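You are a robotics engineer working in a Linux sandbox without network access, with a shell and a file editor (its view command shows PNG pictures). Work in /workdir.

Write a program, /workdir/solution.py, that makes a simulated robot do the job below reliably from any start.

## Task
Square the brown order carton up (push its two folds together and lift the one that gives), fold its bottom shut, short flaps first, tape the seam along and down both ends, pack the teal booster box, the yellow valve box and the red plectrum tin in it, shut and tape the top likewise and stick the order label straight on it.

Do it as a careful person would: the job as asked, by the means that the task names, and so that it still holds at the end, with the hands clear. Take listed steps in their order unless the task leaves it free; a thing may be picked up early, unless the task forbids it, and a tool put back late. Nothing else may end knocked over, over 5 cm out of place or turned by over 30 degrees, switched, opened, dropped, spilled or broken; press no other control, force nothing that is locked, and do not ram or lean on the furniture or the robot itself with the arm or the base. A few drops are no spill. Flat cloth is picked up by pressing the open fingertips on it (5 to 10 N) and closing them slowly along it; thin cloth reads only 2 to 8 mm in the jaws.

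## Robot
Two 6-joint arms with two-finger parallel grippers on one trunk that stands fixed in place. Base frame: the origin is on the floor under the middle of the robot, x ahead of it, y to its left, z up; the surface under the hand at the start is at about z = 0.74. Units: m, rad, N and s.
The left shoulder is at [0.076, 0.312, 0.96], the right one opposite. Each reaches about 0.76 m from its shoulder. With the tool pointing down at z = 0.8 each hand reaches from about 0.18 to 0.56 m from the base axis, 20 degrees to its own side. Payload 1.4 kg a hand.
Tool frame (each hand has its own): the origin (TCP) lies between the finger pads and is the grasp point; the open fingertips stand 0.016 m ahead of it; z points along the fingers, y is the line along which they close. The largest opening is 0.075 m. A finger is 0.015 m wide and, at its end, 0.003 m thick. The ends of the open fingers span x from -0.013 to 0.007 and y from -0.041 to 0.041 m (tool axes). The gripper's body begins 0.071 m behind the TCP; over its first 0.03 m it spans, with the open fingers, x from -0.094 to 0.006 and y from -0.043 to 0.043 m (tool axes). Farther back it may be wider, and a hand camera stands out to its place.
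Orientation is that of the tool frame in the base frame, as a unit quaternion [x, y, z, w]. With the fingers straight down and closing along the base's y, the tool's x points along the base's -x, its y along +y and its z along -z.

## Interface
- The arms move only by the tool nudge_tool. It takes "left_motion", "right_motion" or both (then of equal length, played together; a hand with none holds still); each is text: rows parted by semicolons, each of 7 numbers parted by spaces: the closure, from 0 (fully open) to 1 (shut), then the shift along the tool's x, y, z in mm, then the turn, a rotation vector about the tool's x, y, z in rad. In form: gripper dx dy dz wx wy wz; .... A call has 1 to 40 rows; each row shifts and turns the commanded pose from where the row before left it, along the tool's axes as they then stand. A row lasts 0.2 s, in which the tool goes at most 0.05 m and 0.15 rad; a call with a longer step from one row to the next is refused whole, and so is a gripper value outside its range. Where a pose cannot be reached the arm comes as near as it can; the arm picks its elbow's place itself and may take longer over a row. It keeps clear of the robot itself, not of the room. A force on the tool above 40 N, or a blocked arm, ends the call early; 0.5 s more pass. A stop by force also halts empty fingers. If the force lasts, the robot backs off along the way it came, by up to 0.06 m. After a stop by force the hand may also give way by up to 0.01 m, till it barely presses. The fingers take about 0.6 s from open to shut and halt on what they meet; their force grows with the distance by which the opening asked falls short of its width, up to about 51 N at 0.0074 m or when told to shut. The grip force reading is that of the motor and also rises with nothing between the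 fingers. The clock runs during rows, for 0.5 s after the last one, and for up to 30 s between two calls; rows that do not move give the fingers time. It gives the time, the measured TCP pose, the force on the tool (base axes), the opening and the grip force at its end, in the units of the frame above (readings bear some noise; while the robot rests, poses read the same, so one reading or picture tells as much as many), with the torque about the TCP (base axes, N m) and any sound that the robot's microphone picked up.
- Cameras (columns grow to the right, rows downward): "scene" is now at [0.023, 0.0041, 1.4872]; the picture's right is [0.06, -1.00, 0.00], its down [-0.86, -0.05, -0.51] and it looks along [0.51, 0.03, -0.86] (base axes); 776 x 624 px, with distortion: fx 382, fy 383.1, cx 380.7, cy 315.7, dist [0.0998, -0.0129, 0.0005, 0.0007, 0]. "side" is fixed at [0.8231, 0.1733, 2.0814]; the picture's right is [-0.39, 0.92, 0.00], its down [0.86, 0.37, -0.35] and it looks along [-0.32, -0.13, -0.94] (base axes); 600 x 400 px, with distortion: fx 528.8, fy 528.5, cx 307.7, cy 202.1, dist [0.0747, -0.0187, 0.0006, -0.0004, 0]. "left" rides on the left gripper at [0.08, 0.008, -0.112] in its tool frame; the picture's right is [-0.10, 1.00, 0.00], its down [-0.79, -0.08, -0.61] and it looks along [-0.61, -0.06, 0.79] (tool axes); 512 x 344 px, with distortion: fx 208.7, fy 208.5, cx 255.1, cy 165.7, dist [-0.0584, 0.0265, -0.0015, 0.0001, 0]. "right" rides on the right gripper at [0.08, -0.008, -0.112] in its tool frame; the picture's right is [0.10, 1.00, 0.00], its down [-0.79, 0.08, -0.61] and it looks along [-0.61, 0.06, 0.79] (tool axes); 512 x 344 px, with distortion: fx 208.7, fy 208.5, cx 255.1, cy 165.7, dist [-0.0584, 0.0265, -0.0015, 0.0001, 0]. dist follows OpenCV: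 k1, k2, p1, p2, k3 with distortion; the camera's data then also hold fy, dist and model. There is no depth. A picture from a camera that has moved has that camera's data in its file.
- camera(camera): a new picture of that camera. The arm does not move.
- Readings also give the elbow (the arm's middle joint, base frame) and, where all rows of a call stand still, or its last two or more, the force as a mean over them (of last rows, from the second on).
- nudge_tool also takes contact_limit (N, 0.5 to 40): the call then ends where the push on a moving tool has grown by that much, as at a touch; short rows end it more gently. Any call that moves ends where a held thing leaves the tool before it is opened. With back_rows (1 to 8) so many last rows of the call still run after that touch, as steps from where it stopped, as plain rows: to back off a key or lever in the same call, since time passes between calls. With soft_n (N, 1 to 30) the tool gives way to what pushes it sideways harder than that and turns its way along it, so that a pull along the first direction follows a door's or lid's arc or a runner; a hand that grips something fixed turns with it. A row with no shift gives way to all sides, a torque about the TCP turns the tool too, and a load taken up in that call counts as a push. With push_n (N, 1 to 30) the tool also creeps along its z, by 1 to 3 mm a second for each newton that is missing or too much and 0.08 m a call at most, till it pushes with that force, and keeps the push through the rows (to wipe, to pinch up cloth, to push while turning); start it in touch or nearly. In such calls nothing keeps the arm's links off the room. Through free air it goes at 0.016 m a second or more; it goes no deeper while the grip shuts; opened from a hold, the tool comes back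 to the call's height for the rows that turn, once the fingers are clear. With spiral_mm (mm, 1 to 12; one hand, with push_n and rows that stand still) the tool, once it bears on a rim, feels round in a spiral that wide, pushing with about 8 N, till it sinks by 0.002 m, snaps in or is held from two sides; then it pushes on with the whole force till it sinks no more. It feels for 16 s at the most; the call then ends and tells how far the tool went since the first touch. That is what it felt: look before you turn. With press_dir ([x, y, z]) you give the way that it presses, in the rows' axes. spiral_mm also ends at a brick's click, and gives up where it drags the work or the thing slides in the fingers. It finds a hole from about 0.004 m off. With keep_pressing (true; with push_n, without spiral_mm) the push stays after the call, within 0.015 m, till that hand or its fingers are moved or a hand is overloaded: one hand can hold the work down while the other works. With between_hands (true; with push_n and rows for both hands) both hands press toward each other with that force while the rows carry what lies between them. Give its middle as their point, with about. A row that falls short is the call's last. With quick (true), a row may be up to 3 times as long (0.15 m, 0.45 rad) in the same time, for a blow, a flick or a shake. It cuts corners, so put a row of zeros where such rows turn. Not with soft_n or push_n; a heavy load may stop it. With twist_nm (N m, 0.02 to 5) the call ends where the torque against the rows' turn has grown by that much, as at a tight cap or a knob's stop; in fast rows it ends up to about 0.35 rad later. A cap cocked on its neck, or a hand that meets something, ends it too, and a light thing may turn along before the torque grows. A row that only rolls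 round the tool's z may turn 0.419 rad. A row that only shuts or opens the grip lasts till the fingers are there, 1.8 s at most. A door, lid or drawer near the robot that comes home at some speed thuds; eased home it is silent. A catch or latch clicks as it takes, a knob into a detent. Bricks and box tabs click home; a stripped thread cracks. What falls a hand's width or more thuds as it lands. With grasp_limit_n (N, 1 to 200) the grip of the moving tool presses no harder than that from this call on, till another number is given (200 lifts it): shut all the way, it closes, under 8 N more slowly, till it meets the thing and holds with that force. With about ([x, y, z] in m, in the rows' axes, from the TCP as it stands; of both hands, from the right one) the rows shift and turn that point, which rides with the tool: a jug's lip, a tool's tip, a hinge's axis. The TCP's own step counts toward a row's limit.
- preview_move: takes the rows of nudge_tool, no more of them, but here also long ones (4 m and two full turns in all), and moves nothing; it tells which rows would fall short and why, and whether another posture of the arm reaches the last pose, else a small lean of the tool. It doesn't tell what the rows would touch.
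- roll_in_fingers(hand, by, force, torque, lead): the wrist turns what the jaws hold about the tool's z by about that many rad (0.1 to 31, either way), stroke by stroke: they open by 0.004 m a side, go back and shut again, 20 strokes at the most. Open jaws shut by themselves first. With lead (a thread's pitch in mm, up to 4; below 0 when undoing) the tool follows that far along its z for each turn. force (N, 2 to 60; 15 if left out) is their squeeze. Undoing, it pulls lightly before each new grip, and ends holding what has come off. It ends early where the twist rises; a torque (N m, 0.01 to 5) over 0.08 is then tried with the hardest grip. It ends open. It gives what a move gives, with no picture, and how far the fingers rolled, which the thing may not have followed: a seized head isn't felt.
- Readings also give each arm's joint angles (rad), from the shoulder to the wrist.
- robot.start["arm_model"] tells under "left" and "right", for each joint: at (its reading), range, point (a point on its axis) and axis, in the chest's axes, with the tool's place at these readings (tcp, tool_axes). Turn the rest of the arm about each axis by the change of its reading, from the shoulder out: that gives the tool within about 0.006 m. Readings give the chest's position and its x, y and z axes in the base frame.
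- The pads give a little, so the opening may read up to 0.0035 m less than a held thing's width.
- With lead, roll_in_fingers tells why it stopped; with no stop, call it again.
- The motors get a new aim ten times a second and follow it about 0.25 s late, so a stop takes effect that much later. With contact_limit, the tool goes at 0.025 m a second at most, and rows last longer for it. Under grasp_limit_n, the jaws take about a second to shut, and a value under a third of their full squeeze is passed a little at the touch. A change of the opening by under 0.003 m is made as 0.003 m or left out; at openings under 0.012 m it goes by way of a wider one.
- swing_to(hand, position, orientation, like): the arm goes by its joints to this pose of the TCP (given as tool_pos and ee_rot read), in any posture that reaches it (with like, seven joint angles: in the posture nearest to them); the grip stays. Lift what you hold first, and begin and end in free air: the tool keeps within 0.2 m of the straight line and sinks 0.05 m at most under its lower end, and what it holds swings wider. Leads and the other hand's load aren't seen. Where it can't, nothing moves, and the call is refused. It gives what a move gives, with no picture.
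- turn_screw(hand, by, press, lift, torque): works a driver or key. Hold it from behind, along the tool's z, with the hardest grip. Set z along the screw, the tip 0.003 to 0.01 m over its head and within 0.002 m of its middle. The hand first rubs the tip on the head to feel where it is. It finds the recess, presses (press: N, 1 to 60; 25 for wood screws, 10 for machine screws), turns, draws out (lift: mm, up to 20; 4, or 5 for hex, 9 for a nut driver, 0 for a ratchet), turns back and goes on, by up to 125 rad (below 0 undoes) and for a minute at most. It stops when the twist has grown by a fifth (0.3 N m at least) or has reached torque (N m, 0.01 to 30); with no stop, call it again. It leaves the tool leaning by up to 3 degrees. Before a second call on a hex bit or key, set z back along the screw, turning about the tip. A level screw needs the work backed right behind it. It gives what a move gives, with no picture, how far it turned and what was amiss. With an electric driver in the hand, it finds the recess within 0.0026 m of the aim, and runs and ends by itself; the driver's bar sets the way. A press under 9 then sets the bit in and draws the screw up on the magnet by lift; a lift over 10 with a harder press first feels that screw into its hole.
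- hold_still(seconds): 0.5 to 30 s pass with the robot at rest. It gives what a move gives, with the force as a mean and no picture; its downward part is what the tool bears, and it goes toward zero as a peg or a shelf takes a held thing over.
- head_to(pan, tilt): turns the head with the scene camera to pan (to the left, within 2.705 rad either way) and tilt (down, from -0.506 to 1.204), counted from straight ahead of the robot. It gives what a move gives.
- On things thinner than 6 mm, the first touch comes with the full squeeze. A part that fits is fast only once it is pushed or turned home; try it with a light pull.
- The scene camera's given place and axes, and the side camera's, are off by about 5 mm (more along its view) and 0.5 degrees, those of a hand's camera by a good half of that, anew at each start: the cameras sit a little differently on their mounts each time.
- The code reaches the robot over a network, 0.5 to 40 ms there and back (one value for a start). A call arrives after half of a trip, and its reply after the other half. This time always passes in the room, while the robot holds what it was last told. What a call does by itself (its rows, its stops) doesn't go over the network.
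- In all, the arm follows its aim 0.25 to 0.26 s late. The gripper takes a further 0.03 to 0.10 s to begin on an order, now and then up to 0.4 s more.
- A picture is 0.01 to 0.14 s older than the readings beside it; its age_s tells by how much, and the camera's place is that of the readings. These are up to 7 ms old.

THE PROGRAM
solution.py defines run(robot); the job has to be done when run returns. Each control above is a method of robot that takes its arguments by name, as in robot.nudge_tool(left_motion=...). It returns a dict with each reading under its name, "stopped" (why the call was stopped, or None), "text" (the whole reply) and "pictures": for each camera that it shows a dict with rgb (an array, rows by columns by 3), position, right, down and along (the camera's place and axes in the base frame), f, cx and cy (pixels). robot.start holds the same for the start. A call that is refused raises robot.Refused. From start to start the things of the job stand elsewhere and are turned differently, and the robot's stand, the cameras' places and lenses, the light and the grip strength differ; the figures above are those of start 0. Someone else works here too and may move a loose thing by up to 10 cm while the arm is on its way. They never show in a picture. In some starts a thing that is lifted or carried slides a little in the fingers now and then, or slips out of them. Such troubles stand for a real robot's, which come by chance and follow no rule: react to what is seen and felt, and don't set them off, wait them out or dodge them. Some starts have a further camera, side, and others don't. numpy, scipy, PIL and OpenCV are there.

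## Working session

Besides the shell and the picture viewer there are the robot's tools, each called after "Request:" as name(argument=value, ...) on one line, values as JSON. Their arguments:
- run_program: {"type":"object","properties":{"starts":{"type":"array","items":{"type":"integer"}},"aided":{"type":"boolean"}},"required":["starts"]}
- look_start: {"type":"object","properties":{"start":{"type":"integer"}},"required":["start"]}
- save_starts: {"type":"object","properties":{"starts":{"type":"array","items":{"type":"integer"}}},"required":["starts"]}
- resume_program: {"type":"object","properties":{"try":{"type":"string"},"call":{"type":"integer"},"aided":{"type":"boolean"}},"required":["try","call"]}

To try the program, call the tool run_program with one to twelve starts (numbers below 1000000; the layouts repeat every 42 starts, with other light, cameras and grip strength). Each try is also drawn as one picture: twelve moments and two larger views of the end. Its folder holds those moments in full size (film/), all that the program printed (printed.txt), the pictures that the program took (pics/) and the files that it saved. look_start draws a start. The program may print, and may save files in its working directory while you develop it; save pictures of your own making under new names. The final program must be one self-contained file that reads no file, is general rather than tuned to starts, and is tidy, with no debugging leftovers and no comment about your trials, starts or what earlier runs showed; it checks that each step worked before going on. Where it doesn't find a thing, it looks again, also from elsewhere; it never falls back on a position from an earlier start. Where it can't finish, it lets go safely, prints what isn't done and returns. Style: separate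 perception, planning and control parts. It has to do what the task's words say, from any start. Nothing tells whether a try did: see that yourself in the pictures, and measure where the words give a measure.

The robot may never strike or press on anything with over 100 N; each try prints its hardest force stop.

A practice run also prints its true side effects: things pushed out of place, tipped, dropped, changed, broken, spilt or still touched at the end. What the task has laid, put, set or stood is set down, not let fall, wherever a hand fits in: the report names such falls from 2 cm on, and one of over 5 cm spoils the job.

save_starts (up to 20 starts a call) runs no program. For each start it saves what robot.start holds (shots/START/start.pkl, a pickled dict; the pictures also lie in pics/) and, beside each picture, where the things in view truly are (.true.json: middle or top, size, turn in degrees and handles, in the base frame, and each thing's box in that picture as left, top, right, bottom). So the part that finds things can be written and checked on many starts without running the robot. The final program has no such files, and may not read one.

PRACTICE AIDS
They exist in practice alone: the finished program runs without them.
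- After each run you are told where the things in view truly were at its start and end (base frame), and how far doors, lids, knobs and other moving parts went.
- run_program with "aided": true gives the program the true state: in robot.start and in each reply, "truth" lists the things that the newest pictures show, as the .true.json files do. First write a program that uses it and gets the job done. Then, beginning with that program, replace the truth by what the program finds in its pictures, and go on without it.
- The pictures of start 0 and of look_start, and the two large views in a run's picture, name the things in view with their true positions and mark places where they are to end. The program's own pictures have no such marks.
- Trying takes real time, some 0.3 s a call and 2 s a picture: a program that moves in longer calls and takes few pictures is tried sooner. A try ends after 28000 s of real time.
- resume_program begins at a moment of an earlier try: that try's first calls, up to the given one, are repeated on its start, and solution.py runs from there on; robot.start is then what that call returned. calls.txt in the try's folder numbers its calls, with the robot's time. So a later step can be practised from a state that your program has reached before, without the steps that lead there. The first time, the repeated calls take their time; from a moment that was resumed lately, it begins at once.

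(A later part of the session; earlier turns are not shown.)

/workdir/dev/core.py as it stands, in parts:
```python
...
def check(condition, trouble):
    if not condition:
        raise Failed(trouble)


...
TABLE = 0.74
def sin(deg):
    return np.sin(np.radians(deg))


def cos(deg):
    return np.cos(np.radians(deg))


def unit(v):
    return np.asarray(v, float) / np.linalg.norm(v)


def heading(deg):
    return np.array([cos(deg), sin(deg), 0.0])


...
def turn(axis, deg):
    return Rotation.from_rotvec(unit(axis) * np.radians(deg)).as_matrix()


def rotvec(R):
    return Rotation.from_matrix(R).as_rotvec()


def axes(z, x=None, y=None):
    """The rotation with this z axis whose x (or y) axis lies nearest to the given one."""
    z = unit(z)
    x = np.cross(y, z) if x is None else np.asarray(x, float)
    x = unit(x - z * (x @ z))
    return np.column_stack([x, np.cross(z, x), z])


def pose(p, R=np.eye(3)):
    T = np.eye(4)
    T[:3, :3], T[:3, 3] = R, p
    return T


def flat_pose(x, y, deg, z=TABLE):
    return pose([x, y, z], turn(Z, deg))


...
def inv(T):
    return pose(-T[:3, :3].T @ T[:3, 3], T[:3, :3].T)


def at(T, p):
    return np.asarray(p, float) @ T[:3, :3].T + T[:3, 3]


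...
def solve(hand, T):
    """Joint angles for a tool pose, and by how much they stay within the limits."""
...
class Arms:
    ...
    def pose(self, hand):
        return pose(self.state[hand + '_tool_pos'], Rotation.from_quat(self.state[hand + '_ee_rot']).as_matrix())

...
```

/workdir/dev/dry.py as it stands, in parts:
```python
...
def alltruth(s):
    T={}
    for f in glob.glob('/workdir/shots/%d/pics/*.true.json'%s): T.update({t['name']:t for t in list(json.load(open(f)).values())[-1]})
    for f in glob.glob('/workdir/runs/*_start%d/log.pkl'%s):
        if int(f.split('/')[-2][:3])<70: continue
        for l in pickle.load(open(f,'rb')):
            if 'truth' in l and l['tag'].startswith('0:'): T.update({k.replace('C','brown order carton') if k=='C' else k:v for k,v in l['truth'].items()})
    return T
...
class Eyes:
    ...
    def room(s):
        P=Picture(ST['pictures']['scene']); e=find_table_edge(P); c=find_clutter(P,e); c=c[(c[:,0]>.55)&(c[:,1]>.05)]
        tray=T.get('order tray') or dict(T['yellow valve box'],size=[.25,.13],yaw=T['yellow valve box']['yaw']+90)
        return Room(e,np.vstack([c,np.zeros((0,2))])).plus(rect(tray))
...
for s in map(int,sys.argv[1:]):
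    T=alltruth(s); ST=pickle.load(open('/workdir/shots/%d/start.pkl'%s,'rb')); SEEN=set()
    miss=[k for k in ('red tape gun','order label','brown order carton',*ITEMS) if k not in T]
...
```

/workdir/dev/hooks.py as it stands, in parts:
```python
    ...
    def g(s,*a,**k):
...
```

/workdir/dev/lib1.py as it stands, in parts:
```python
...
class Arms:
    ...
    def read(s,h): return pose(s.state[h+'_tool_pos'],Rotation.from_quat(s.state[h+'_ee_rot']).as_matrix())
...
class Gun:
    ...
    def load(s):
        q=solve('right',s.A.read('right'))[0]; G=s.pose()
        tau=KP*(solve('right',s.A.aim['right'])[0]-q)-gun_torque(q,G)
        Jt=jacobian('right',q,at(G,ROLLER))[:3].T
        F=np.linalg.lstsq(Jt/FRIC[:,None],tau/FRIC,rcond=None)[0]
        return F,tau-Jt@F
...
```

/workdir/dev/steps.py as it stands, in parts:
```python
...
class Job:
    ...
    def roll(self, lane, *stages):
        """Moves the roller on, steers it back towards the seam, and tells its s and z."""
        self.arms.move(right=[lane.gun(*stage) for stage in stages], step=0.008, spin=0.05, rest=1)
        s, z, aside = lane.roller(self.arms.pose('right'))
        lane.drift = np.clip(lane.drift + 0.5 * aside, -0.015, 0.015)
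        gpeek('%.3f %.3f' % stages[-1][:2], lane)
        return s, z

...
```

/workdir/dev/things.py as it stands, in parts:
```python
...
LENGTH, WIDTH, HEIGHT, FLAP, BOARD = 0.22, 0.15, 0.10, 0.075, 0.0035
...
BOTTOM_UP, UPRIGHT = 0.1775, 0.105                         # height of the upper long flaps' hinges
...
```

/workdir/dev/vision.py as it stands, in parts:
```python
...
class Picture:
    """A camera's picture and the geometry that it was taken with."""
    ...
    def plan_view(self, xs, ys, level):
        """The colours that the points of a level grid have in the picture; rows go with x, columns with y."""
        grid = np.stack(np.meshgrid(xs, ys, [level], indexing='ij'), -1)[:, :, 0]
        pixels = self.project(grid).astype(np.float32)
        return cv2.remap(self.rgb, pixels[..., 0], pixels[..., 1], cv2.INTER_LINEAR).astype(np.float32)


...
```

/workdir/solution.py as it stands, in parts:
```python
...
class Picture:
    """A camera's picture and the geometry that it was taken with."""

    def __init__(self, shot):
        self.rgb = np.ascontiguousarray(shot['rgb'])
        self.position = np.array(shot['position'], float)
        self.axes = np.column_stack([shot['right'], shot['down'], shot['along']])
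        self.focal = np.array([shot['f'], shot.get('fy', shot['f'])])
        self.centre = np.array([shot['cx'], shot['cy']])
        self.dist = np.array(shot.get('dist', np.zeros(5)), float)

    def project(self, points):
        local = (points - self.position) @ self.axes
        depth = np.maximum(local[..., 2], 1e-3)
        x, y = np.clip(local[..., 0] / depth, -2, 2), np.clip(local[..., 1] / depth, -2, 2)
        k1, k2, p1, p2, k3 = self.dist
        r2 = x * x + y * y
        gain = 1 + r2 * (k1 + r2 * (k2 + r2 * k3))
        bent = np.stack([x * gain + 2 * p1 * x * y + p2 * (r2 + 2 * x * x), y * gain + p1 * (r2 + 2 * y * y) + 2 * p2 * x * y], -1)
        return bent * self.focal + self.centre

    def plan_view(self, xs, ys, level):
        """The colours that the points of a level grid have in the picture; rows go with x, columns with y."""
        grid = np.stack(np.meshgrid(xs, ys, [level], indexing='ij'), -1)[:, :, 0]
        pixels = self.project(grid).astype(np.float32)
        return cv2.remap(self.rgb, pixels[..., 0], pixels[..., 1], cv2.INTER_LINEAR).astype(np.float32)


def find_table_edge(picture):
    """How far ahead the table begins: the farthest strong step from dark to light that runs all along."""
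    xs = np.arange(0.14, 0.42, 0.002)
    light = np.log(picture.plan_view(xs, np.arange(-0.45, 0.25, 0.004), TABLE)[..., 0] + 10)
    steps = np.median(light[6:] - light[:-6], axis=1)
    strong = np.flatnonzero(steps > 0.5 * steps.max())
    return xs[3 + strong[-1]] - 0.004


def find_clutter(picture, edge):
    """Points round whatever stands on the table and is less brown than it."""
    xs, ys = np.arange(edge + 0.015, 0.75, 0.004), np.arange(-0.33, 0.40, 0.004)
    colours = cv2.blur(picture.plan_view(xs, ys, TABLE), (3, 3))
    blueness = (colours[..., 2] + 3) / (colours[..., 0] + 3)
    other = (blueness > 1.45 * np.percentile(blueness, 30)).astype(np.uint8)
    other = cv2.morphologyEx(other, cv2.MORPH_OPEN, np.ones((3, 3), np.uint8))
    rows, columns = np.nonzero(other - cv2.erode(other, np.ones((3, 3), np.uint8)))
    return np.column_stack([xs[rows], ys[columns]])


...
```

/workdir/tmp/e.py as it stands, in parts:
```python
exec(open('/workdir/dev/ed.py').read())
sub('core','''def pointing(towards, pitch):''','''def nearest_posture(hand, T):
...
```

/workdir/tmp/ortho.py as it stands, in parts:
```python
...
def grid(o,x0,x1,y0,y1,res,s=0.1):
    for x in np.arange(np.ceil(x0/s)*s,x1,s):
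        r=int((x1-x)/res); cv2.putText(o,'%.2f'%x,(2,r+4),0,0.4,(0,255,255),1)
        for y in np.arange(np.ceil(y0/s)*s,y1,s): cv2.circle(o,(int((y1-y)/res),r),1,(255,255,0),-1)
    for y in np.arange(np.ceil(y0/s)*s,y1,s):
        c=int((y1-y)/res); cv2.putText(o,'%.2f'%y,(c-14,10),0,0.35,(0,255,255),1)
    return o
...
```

View /workdir/tmp/a.png

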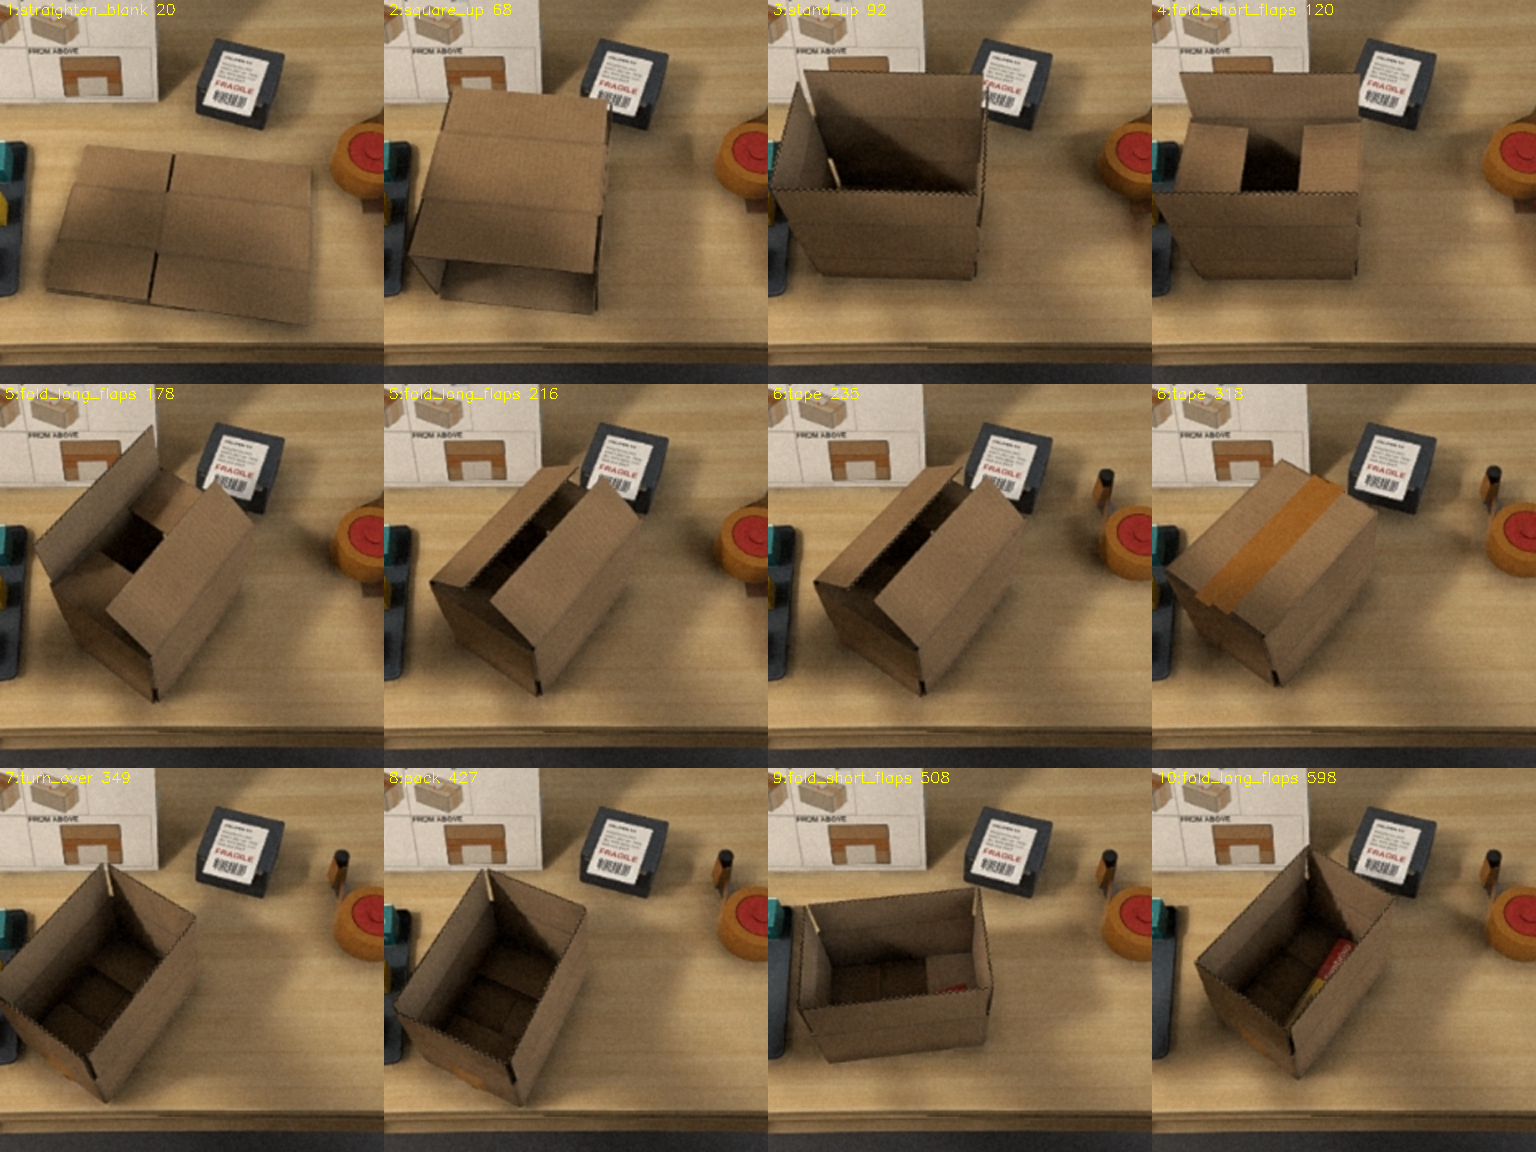

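```bash
cd /workdir && cat > dev/vt.py <<'E'
import sys,json,glob,pickle,time
exec(''.join(open('/workdir/dev/'+f+'.py').read() for f in ('core','things','vision')))
np.set_printoptions(precision=3,suppress=True,linewidth=200)
def alltruth(s):
    T={}
    for f in glob.glob('/workdir/shots/%d/pics/*.true.json'%s): T.update({t['name'].replace('brown order carton','C'):t for t in list(json.load(open(f)).values())[-1]})
    return T
def shot(s,cam='scene'): return pickle.load(open('/workdir/shots/%d/start.pkl'%s,'rb'))['pictures'][cam]
def looks(pattern):
    for f in sorted(glob.glob('/workdir/runs/%s/log.pkl'%pattern)):
        for l in pickle.load(open(f,'rb')):
            if 'shot' in l: l['run']=f.split('/')[-2]; yield l
def sheet(ims,cols,out='/workdir/tmp/a.png'):
    H=max(i.shape[0] for i in ims);W=max(i.shape[1] for i in ims); o=np.zeros((-(-len(ims)//cols)*H,cols*W,3),np.uint8)
    for k,i in enumerate(ims): o[k//cols*H:k//cols*H+i.shape[0],k%cols*W:k%cols*W+i.shape[1]]=i if i.ndim==3 else i[...,None]
    cv2.imwrite(out,o[...,::-1])
E
cat > tmp/v1.py <<'E'
exec(open('/workdir/dev/vt.py').read())
ims=[]
S=[l for l in looks('066_start21') if l['t']in(20.1,)or True]
pick=[[l for l in S if abs(l['t']-t)<1.5 and l['shot']['rgb'].shape[0]>600][0] for t in (20,216,508)]+[[l for l in looks('070_start41')][0]]
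for l in pick:
    im=l['shot']['rgb'][200:440,270:510].astype(np.float32); g=np.log(cv2.GaussianBlur(im,(0,0),1.0)+6)
    rg=g[...,0]-g[...,1]; gb=g[...,1]-g[...,2]
    f=lambda a,lo,hi:cv2.resize(np.clip((a-lo)/(hi-lo)*255,0,255).astype(np.uint8),None,fx=1.6,fy=1.6)
    ims+=[cv2.resize(im.astype(np.uint8),None,fx=1.6,fy=1.6),f(rg,.15,.45),f(gb,.2,.7),f(rg-.5*gb,-.1,.2)]
sheet(ims,4)
for s in range(0,44,4):
    p=shot(s); print(s,p['rgb'].shape,p['f'],p['cx'],p['cy'],np.array(p['dist']),np.array(p['position']))
E
python3 tmp/v1.py
```

```text
0 (624, 776, 3) 382.0 380.7 315.7 [ 0.1   -0.013  0.001  0.001  0.   ] [0.023 0.004 1.487]
4 (624, 776, 3) 357.3 380.7 315.7 [ 0.1   -0.013  0.001  0.001  0.   ] [ 0.031 -0.01   1.496]
8 (624, 776, 3) 268.5 380.7 315.7 [ 0.1   -0.013  0.001  0.001  0.   ] [0.027 0.022 1.486]
12 (624, 776, 3) 314.8 380.7 315.7 [ 0.1   -0.013  0.001  0.001  0.   ] [0.025 0.02  1.492]
16 (624, 776, 3) 359.3 380.7 315.7 [ 0.1   -0.013  0.001  0.001  0.   ] [0.028 0.01  1.494]
20 (624, 776, 3) 341.6 380.7 315.7 [ 0.1   -0.013  0.001  0.001  0.   ] [ 0.032 -0.002  1.498]
24 (624, 776, 3) 360.4 380.7 315.7 [ 0.1   -0.013  0.001  0.001  0.   ] [0.025 0.011 1.49 ]
28 (624, 776, 3) 266.6 380.7 315.7 [ 0.1   -0.013  0.001  0.001  0.   ] [0.027 0.005 1.492]
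32 (624, 776, 3) 373.6 380.7 315.7 [ 0.1   -0.013  0.001  0.001  0.   ] [0.025 0.017 1.492]
36 (624, 776, 3) 269.6 380.7 315.7 [ 0.1   -0.013  0.001  0.001  0.   ] [0.027 0.009 1.492]
40 (624, 776, 3) 281.1 380.7 315.7 [ 0.1   -0.013  0.001  0.001  0.   ] [0.023 0.004 1.487]
```

View /workdir/tmp/a.png

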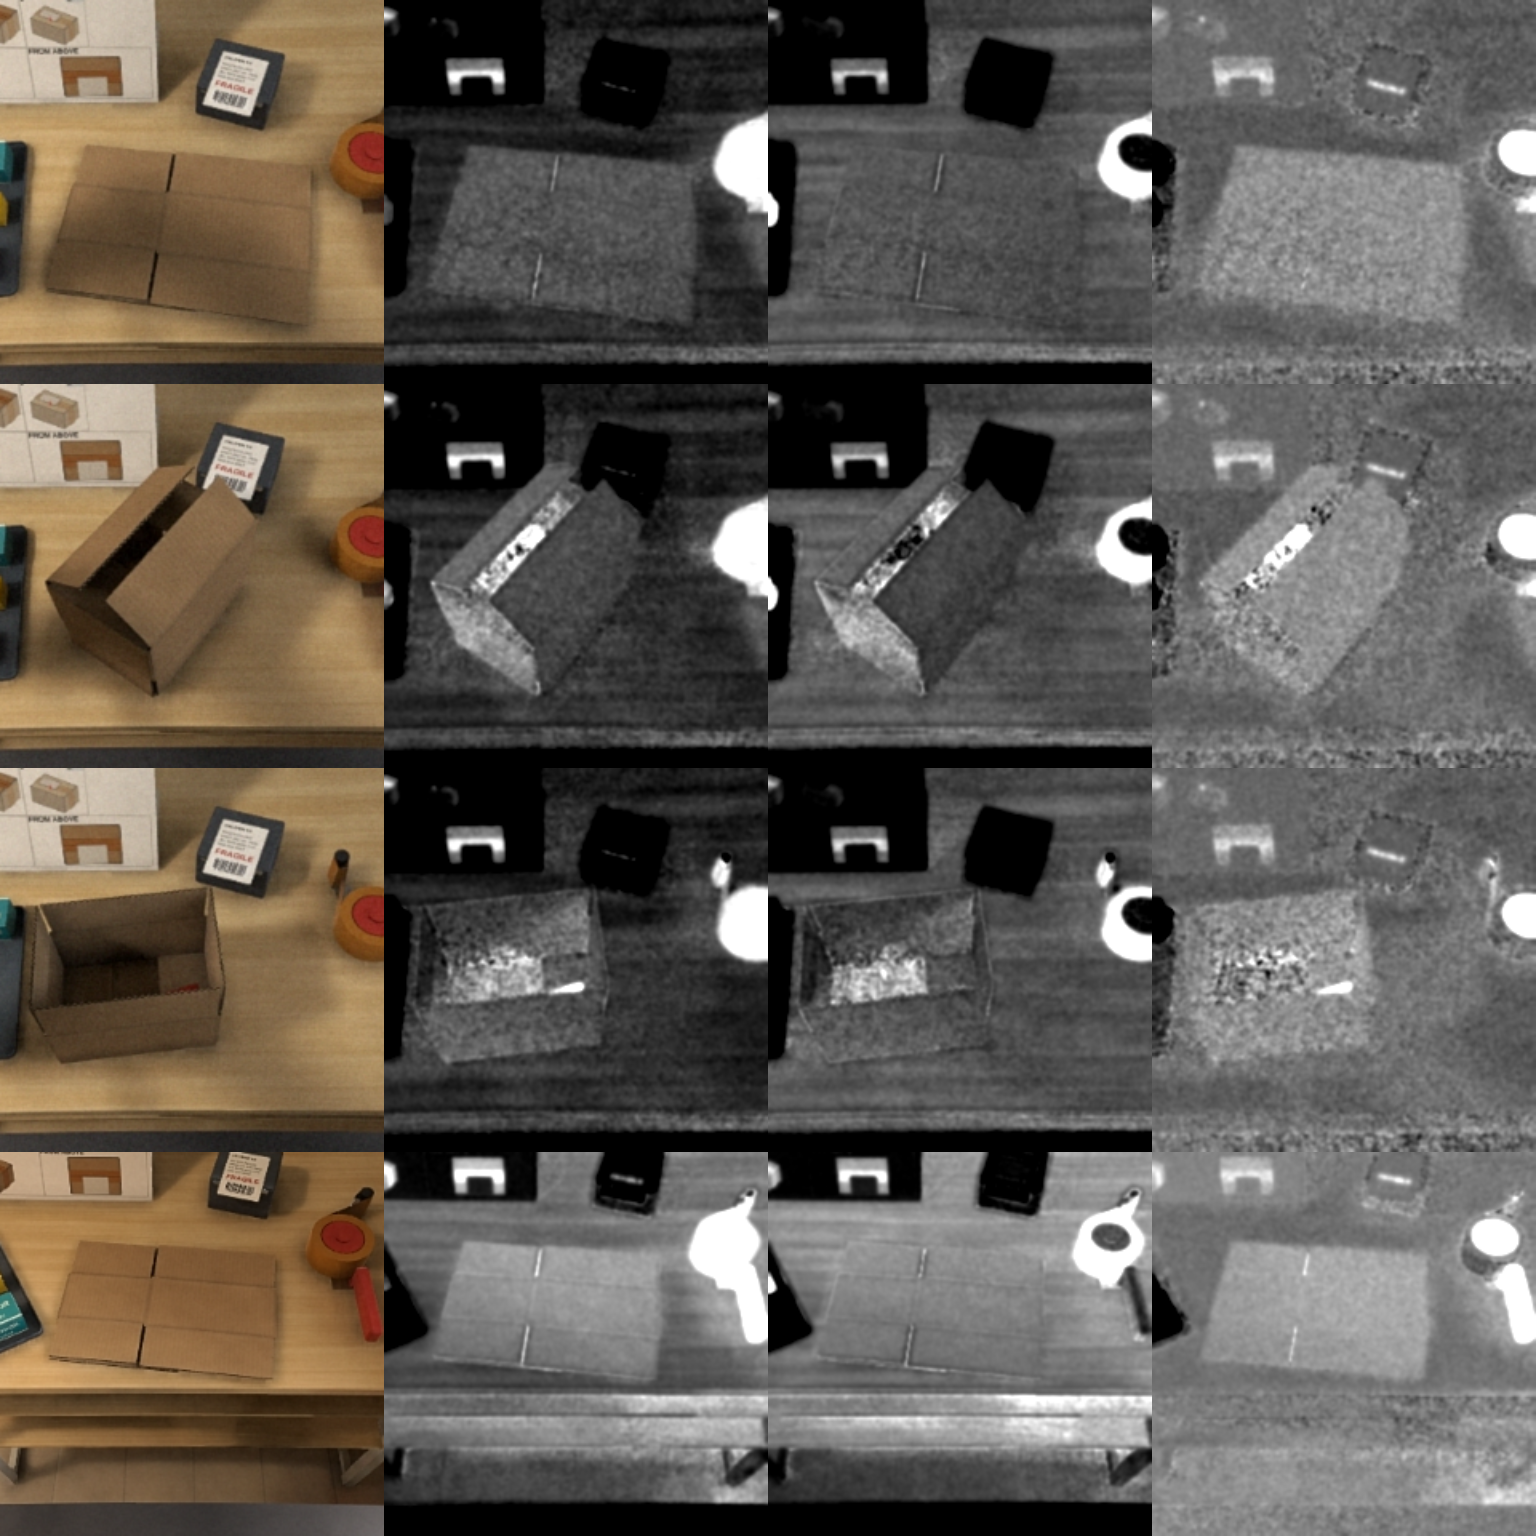

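```bash
cd /workdir && cat > tmp/v2.py <<'E'
exec(open('/workdir/dev/vt.py').read())
acc=[]
for l in [[l for l in looks('070_start%d'%s)][0] for s in (41,33,3,21)]:
    P=Picture(l['shot']); xs=np.arange(.25,-.2,-.001); ys=np.arange(.6,-.6,-.001)
    v=P.plan_view(xs,ys,.86); acc.append(v.astype(np.uint8)); print(P.position,P.axes[:,2],P.focal)
sheet([cv2.resize(a,None,fx=.65,fy=.65,interpolation=cv2.INTER_AREA) for a in acc],2)
# plate outline over all starts
res=[]
for s in range(44):
    P=Picture(shot(s)); r=[]
    def edge(xs,ys,axis):
        v=P.plan_view(xs,ys,.86); b=np.log(v[...,2]+8)-np.log(v[...,0]+8)
        ok=(v.sum(2)>0)
        d=np.abs(np.diff(cv2.GaussianBlur(b,(0,0),2),axis=axis))*(cv2.erode(ok.astype(np.uint8),np.ones((15,15)))[1:] if axis==0 else cv2.erode(ok.astype(np.uint8),np.ones((15,15)))[:,1:])
        k=d.argmax(axis); good=d.max(axis)>.025; c=(xs if axis==0 else ys)
        return np.median(c[k][good])+.0005 if good.sum()>25 else np.nan
    r=[edge(np.arange(.14,.19,.001),np.arange(-.35,.35,.002),0),edge(np.arange(-.16,-.07,.001),np.arange(-.35,.35,.002),0),edge(np.arange(-.1,.16,.001),np.arange(.38,.52,.001),1),edge(np.arange(-.1,.16,.001),np.arange(-.52,-.38,.001),1)]
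    res.append(r)
res=np.array(res); print(np.nanmedian(res,0),np.nanmean(res,0),np.nanstd(res,0),(~np.isnan(res)).sum(0))
E
python3 tmp/v2.py
```

```text
[ 0.023 -0.     1.487] [ 0.507 -0.    -0.862] [316.7 317.6]
[0.023 0.    1.487] [ 0.506  0.001 -0.863] [302.  302.9]
[0.023 0.    1.487] [ 0.507  0.001 -0.862] [314.9 315.8]
[ 0.023 -0.     1.487] [ 0.505 -0.    -0.863] [338.7 339.7]
[ 0.163 -0.078  0.436 -0.433] [ 0.163 -0.079  0.438 -0.433] [0.006 0.005 0.016 0.008] [44 23  7 41]
```

View /workdir/tmp/a.png

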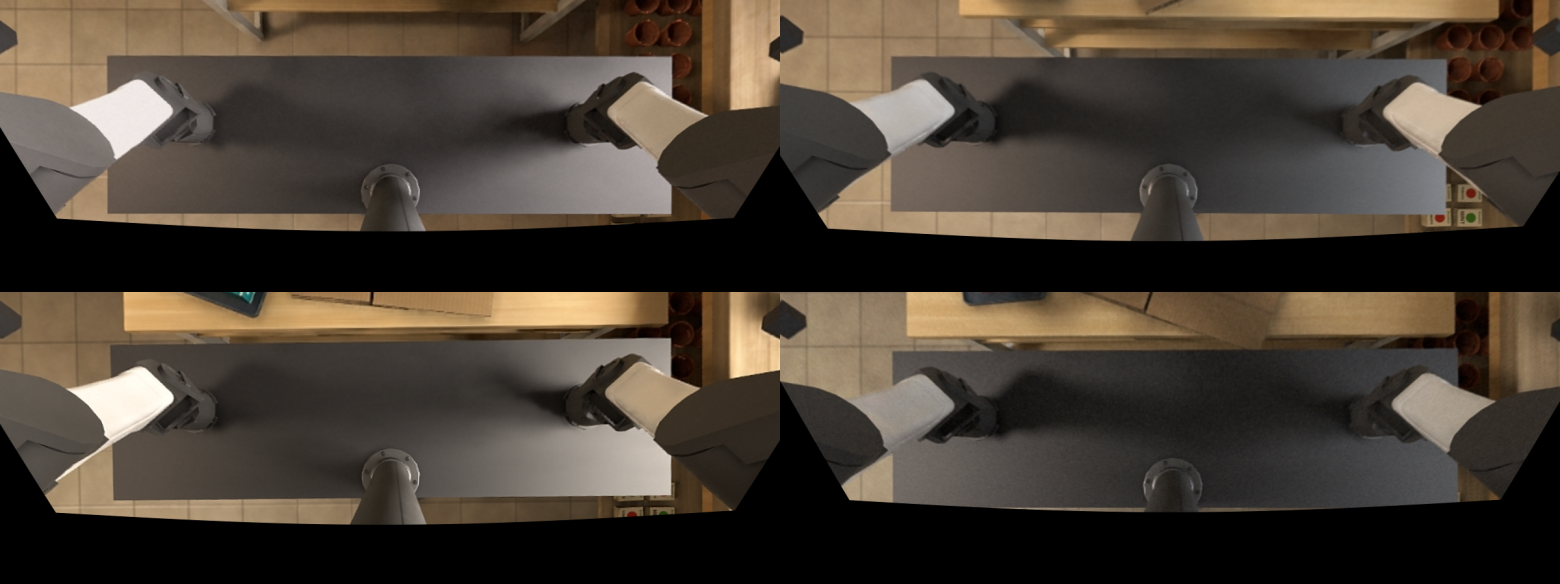

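```bash
cd /workdir && cp dev/vision.py tmp/vision_old.py && cat > dev/vision.py <<'E'


# ======================================================================================
# Perception: fitting shapes to pictures
# ======================================================================================
class Shape:
    """Edges (pairs of points) and the parallelograms (a corner and two sides) that may hide them."""

    def __init__(self, lines=(), faces=()):
        self.lines, self.faces = np.reshape(lines, (-1, 2, 3)), np.reshape(faces, (-1, 3, 3))

    def __add__(self, other):
        return Shape(np.vstack([self.lines, other.lines]), np.vstack([self.faces, other.faces]))

    def placed(self, T):
        faces = self.faces @ T[:3, :3].T
        faces[:, 0] += T[:3, 3]
        return Shape(at(T, self.lines), faces)

    def hides(self, points, eye):
        corner, u, v = self.faces.transpose(1, 0, 2)
        normal, rays = np.cross(u, v), eye - points
        with np.errstate(divide='ignore', invalid='ignore'):
            part = ((corner * normal).sum(1) - points @ normal.T) / (rays @ normal.T)
            hits = points[:, None] + part[..., None] * rays[:, None] - corner
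            a, b = ((hits * np.cross(p, q)).sum(2) / (normal * normal).sum(1) for p, q in ((v, normal), (normal, u)))
            return ((part * np.linalg.norm(rays, axis=1)[:, None] > 0.006) & (abs(a - 0.5) < 0.5) & (abs(b - 0.5) < 0.5)).any(1)

    def surface(self, spacing):
        def parts(side):
            n = max(1, round(np.linalg.norm(side) / spacing))
            return (np.arange(n) + 0.5) / n

        return np.array([corner + a * u + b * v for corner, u, v in self.faces for a in parts(u) for b in parts(v)])


def loop(points):
    return np.stack([points, np.roll(points, -1, axis=0)], 1)


def panel(corner, u, v):
    return Shape(loop(np.array([corner, corner + u, corner + u + v, corner + v])), [corner, u, v])


def block(size):
    low, sides = -np.asarray(size) / 2, np.diag(size)
    rolled = [np.roll(sides, k, axis=0) for k in range(3)]
    return Shape([[low + i * v + j * w, low + i * v + j * w + u] for u, v, w in rolled for i in (0, 1) for j in (0, 1)],
                 [[low + i * u, v, w] for u, v, w in rolled for i in (0, 1)])


def ring(middle, radius, count=24):
    return middle + radius * np.array([heading(deg) for deg in np.arange(count) * 360 / count])


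class Picture:
    """A camera's picture and the geometry that it was taken with."""

    def __init__(self, shot, mount=np.eye(4)):
        self.rgb = np.asarray(shot['rgb'], np.float32)
        self.camera = pose(shot['position'], np.column_stack([shot['right'], shot['down'], shot['along']])) @ mount
        self.focal = np.array([shot['f'], shot.get('fy', shot['f'])])
        self.centre = np.array([shot['cx'], shot['cy']])
        self.dist = np.array(shot.get('dist', np.zeros(5)), float)
        self.sharp, self.soft = self._channels(0.6) * np.float32([1, 2.5, 1.5]), self._channels(1.2)

    def _channels(self, blur):
        """Lightness, red over green, and green over blue, all as logarithms: shadows change only the first."""
        red, green, blue = np.log(cv2.GaussianBlur(self.rgb, (0, 0), blur) + 8).transpose(2, 0, 1)
        return np.dstack([(red + green + blue) / 3, red - green, green - blue])

    def project(self, points):
        local = at(inv(self.camera), points)
        depth = np.maximum(local[..., 2], 1e-3)
        x, y = np.clip(local[..., 0] / depth, -2, 2), np.clip(local[..., 1] / depth, -2, 2)
        k1, k2, p1, p2, k3 = self.dist
        r2 = x * x + y * y
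        gain = 1 + r2 * (k1 + r2 * (k2 + r2 * k3))
        bent = np.stack([x * gain + 2 * p1 * x * y + p2 * (r2 + 2 * x * x), y * gain + p1 * (r2 + 2 * y * y) + 2 * p2 * x * y], -1)
        return bent * self.focal + self.centre

    @staticmethod
    def read(image, pixels):
        rows = np.float32(pixels).reshape(-1, pixels.shape[-2], 2)
        values = cv2.remap(image, rows, None, cv2.INTER_LINEAR, borderMode=cv2.BORDER_REPLICATE)
        return values.reshape(pixels.shape[:-1] + image.shape[2:])

    def sample(self, image, points):
        return self.read(image, self.project(points))

    def spots(self, shape):
        """Places every few pixels along the visible edges: the number of each one's edge, and how far along that it is."""
        ends = self.project(shape.lines)
        counts = np.clip(np.round(np.linalg.norm(ends[:, 1] - ends[:, 0], axis=1) / 4), 1, 150).astype(int)
        index, part = np.repeat(np.arange(len(counts)), counts), np.concatenate([(np.arange(n) + 0.5) / n for n in counts])
        points = along_lines(shape, index, part)
        inside = (abs(2 * self.project(points) - self.rgb.shape[1::-1]) < np.subtract(self.rgb.shape[1::-1], 6)).all(1)
        seen = inside & ~shape.hides(points, self.camera[:3, 3])
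        return index[seen], part[seen]

    def edges_across(self, shape, index, part, offsets):
        """For each such place its pixel and normal, and how clear an edge the picture has at each offset from it."""
        pixels = self.project(along_lines(shape, index, part))
        along = self.project(along_lines(shape, index, part + 0.01)) - pixels
        along /= np.linalg.norm(along, axis=1, keepdims=True) + 1e-9
        normal = along[:, ::-1] * (1, -1)
        strip = pixels[:, None] + np.concatenate([offsets[0] - FINE * np.arange(5, 0, -1), offsets, offsets[-1] + FINE * np.arange(1, 6)])[:, None] * normal[:, None]
        profile = sum(self.read(self.sharp, strip + k * along[:, None]) for k in (-2.5, -1.25, 0, 1.25, 2.5)) / 5
        step = np.linalg.norm(profile[:, 8:] - profile[:, :-8], axis=2)
        peak = (step[:, 1:-1] > step[:, :-2]) & (step[:, 1:-1] >= step[:, 2:])
        return pixels, normal, peak * step[:, 1:-1] ** 2 / (step[:, 1:-1] ** 2 + 0.07 ** 2)

    def support(self, shape):
        """For each place on the visible edges, from 0 to 1, how well the picture bears it out."""
        index, part = self.spots(shape)
        if not len(index):
            return np.zeros(0)
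        offsets = np.arange(-2.5, 2.6, FINE)
        return (self.edges_across(shape, index, part, offsets)[2] * np.exp(-offsets ** 2 / 3)).max(1)

    def fit(self, shape_of, start, spread, windows=(3, 2, 1.2, 0.8)):
        """The numbers, about so far from the given ones, for which the shape's edges lie on the picture's."""
        start, spread = np.array(start, float), np.array(spread, float)
        change = np.zeros(len(start))
        for window in windows:
            shape, offsets = shape_of(*start + change * spread), np.arange(-3.5 * window, 3.5 * window, FINE)
            index, part = self.spots(shape)
            check(len(index) > 8, 'the thing is out of view')
            pixels, normal, clear = self.edges_across(shape, index, part, offsets)
            moved = [along_lines(shape_of(*start + (change + d) * spread), index, part) for d in 0.01 * np.eye(len(start))]
            slope = ((self.project(np.array(moved)) - pixels) * normal).sum(2).T / 0.01
            more = np.zeros(len(start))
            for _ in range(12):
                pull = clear * np.exp(-0.5 * ((offsets - (slope @ more)[:, None]) / window) ** 2)
                weight = 1 / (pull.sum(1) + 0.15) / (2 * window) ** 2
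                more = np.linalg.solve((slope.T * weight * pull.sum(1)) @ slope + np.eye(len(start)),
                                       slope.T @ (weight * (pull @ offsets)) - change)
            change += more
        return start + change * spread

    def search(self, patches, level, xs, ys, yaws):
        """The place and turn at which the points of each patch best lie on their colour, and the mean likeness there."""
        def best(xs, ys, yaws):
            places = np.array([(x, y, level) for x in xs for y in ys])
            scores = np.array([sum(self.sample(likeness, places[:, None] + points @ turn(Z, deg).T).mean(1)
                                   for likeness, points in patches) for deg in yaws]) / len(patches)
            row, column = np.unravel_index(scores.argmax(), scores.shape)
            return (*places[column, :2], yaws[row]), scores.max()

        grids = [np.arange(*grid) for grid in (xs, ys, yaws)]
        for shrink in (1, 3):
            found, _ = best(*grids)
            grids = [value + np.arange(-4, 5) * grid[2] / (3 * shrink) for value, grid in zip(found, (xs, ys, yaws))]
        return best(*grids)


FINE = 0.25                                                  # pixels between samples across an edge


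def along_lines(shape, index, part):
    lines = shape.lines[index]
    return lines[:, 0] + part[:, None] * (lines[:, 1] - lines[:, 0])


def level_grid(xs, ys, level):
    return np.stack(np.meshgrid(xs, ys, [level], indexing='ij'), -1)[:, :, 0]


def above(values, limit, softness):
    """From -1 well below the limit to 1 well above it."""
    return np.clip((values - limit) / softness, -1, 1)


# ======================================================================================
# Perception: the shapes and colours of the things
# ======================================================================================
PLATE = Shape(loop(np.array([[0.163, 0.434, 0.86], [0.163, -0.434, 0.86], [-0.078, -0.434, 0.86], [-0.078, 0.434, 0.86]])))


def small_pose(x, y, z, *spin):
    return pose([x, y, z], Rotation.from_rotvec(np.radians(spin)).as_matrix())


def find_mount(picture):
    """How the head camera really sits, from the outline of the plate that the robot's arms stand on."""
    def plate(*error):
        return PLATE.placed(picture.camera @ inv(small_pose(*error)) @ inv(picture.camera))

    return small_pose(*picture.fit(plate, np.zeros(6), (0.005, 0.005, 0.01, 0.5, 0.5, 0.5), (6, 4, 3, 2, 1.2, 0.8, 0.6)))


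def tube_shape(angle, upper=(0, 0, 0, 0), lower=True):
    """The carton standing round its middle. The upper flaps' angles: left and right end, left and right flank."""
    across = WIDTH / 2 * heading(angle)
    inner = np.array([-LENGTH / 2 * X + across, -LENGTH / 2 * X - across, LENGTH / 2 * X - across, LENGTH / 2 * X + across])
    shape = Shape()
    for (start, end), folded, long in zip(loop(inner), np.take(upper, (0, 3, 1, 2)), (0, 1, 0, 1)):
        along = unit(end - start)
        out, half = np.cross(along, Z), (HEIGHT + 0.001) / 2 - BOARD * (1 - long)
        start, side = start + BOARD * out, end - start
        wall = panel(start - half * Z, side, 2 * half * Z)
        up = cos(folded) * Z - sin(folded) * out
        hinge = start + half * Z + BOARD / 2 * (np.cross(along, up) - out) + SLOT * along
        flap = panel(hinge, side - 2 * SLOT * along, (FLAP + 0.0015 * long) * up)
        foot = panel(start - half * Z + SLOT * along, side - 2 * SLOT * along, -(FLAP + 0.0015 * long) * Z)
        shape += Shape(flap.lines[int(folded < 25):], flap.faces) + Shape(wall.lines[[3] if lower else [0, 3]], wall.faces)
        shape += Shape(foot.lines[1:], foot.faces) if lower else Shape()
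    return shape


SLOT = 0.002


def lying_tube(x, y, yaw, angle):
    middle = BOARD * Z + WIDTH / 2 * (cos(angle) * X + sin(angle) * Z)
    return tube_shape(angle).placed(flat_pose(x, y, yaw) @ pose(middle, turn(X, 90)))


def standing_carton(level, flaps, x, y, yaw, angle=90):
    return tube_shape(angle, flaps, level == BOTTOM_UP).placed(flat_pose(x, y, yaw, TABLE + level - (HEIGHT + 0.001) / 2))


def card_likeness(picture):
    """Card is a little redder than the table's wood, in light and shade alike. Tape and deep shadow tell nothing."""
    light, red, yellow = picture.soft.transpose(2, 0, 1)
    table = picture.sample(picture.soft, level_grid(np.arange(0.38, 0.8, 0.01), np.arange(-0.5, 0.3, 0.01), TABLE)).reshape(-1, 3)
    table = table[table[:, 2] > 0.7 * np.median(table[:, 2])]
    tint = red - 0.5 * yellow - np.percentile(table[:, 1] - 0.5 * table[:, 2], 30)
    likeness = np.minimum(above(tint, 0.03, 0.02), above(yellow, 0.55 * np.median(table[:, 2]), 0.04))
    likeness[(red > np.median(table[:, 1]) + 0.25) | (light < np.median(table[:, 0]) - 1.5)] = 0
    return likeness


def find_tube(picture, angles, yaws):
    """The carton flat or lying as a tube: x, y, yaw and the angle that it is opened to, and how well that fits."""
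    likeness, found = card_likeness(picture), []
    for angle in angles:
        patch = (likeness, lying_tube(0, 0, 0, angle).surface(0.035))
        start, _ = picture.search([patch], 0, (0.28, 0.66, 0.015), (-0.25, 0.26, 0.015), yaws)
        numbers = picture.fit(lying_tube, (*start, angle), (0.01, 0.01, 4, 10 if angle > 5 else 0.5))
        found.append((numbers, picture.support(lying_tube(*numbers))))
    return max(found, key=lambda pair: (pair[1] - 0.4).sum())


def find_carton(picture, level, flaps, yaws):
    """The standing carton: x, y, yaw and shear, its upper flaps' angles, and how well that fits."""
    likeness, flaps = card_likeness(picture), np.array(flaps, float)
    patch = (likeness, standing_carton(level, flaps, 0, 0, 0).surface(0.035))
    numbers = (*picture.search([patch], 0, (0.26, 0.62, 0.015), (-0.25, 0.26, 0.015), yaws)[0], 90)
    for _ in range(2):
        numbers = picture.fit(functools.partial(standing_carton, level, flaps), (*numbers[:3], 90), (0.01, 0.01, 4, 2))
        for k in (3, 2, 1, 0):
            def score(angle):
                support = picture.support(standing_carton(level, np.where(np.arange(4) == k, angle, flaps), *numbers))
                return (support - 0.4).sum() - 3 * (abs(angle - flaps[k]) > 12)

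            flaps[k] = max(np.arange(-9, 110 if k < 2 else 91, 3), key=score)
    return numbers, flaps, picture.support(standing_carton(level, flaps, *numbers))


def find_table_edge(picture):
    """How far ahead the table begins: the farthest strong step from dark to light that runs all along."""
    xs = np.arange(0.14, 0.42, 0.002)
    light = np.log(picture.sample(picture.rgb, level_grid(xs, np.arange(-0.45, 0.25, 0.004), TABLE))[..., 0] + 10)
    steps = np.median(light[6:] - light[:-6], axis=1)
    strong = np.flatnonzero(steps > 0.5 * steps.max())
    return xs[3 + strong[-1]] - 0.004


def find_clutter(picture, edge):
    """Points round whatever stands on the table and is less brown than it."""
    xs, ys = np.arange(edge + 0.015, 0.75, 0.004), np.arange(-0.33, 0.40, 0.004)
    colours = cv2.blur(picture.sample(picture.rgb, level_grid(xs, ys, TABLE)), (3, 3))
    blueness = (colours[..., 2] + 3) / (colours[..., 0] + 3)
    other = (blueness > 1.45 * np.percentile(blueness, 30)).astype(np.uint8)
    other = cv2.morphologyEx(other, cv2.MORPH_OPEN, np.ones((3, 3), np.uint8))
    rows, columns = np.nonzero(other - cv2.erode(other, np.ones((3, 3), np.uint8)))
    return np.column_stack([xs[rows], ys[columns]])
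E
cat >> dev/vt.py <<'E'
def draw(P,shapes,box=None,scale=2.0,text='',size=(200,200)):
    px=[P.project(along_lines(s,*P.spots(s))) for s in shapes]
    if box is None:
        c=(px[0].min(0)+px[0].max(0))/2; c=np.clip(c,np.array(size)/2,np.array(P.rgb.shape[1::-1])-np.array(size)/2); box=(int(c[0]-size[0]/2),int(c[1]-size[1]/2),int(c[0]-size[0]/2)+size[0],int(c[1]-size[1]/2)+size[1])
    im=cv2.resize(P.rgb[box[1]:box[3],box[0]:box[2]].astype(np.uint8),None,fx=scale,fy=scale,interpolation=cv2.INTER_CUBIC)
    for p,col in zip(px,((0,255,0),(255,0,255),(0,200,255))):
        for u,v in (p-box[:2]+.5)*scale-.5: cv2.circle(im,(int(round(u)),int(round(v))),1,col,-1) if scale>2.5 else im.__setitem__((slice(max(0,int(round(v))),max(0,int(round(v))+2)),slice(max(0,int(round(u))),max(0,int(round(u))+2))),col)
    cv2.putText(im,text,(4,14),0,.45,(255,255,0),1); return im
E
cat > tmp/v3.py <<'E'
exec(open('/workdir/dev/vt.py').read())
ims=[]
for s in (41,33,3,21):
    l=[l for l in looks('070_start%d'%s)][0]; P=Picture(l['shot']); t0=time.time(); M=find_mount(P); P=Picture(l['shot'],M)
    print(s,M[:3,3]*1000,np.degrees(rotvec(M[:3,:3])),P.support(PLATE).mean(),time.time()-t0)
    n,sup=find_tube(P,[2],(-135,-44,8)); c=l['truth']['C']
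    print('   ',(n[:2]-c['centre'][:2])*1000,n[2]-c['yaw'],n[3],sup.mean(),time.time()-t0)
    n0,_=find_tube(Picture(l['shot']),[2],(-135,-44,8)); print('    uncalibrated',(n0[:2]-c['centre'][:2])*1000,n0[2]-c['yaw'])
    ims.append(draw(P,[lying_tube(*n)],scale=3.5))
sheet(ims,2)
E
python3 tmp/v3.py
```

```text
41 [-0.954  1.085  5.427] [-0.188 -0.119  0.011] 0.7789587252496682 0.13131403923034668
    [0.869 3.331] -0.1841583706710992 1.8925742112385515 0.8153770183906499 0.3483262062072754
    uncalibrated [5.239 0.455] -0.11389692152965836
33 [ 9.692  3.252 -5.376] [ 0.485 -0.259 -0.214] 0.7347535153674303 0.10976552963256836
    [ 2.372 -4.139] 0.2958585249975414 2.155052976673391 0.7416473835139452 0.33127522468566895
    uncalibrated [-2.439  3.96 ] -0.9965800659551292
3 [ 4.103  5.249 -3.095] [-0.493 -0.264  0.871] 0.7908814077259174 0.10990095138549805
    [1.006 3.99 ] 0.37657762851020493 1.9684724180305195 0.8265666267488703 0.3408219814300537
    uncalibrated [13.556  3.024] 1.2882875280223374
21 [-6.929  7.532  8.693] [-0.761 -0.591 -0.048] 0.47484409984968706 0.11168980598449707
    [-17.8    10.188] -0.007320373520570911 1.464249290338934 0.6896119977405095 0.34273481369018555
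    uncalibrated [ 0.555 -4.205] 0.6055526676072702
```

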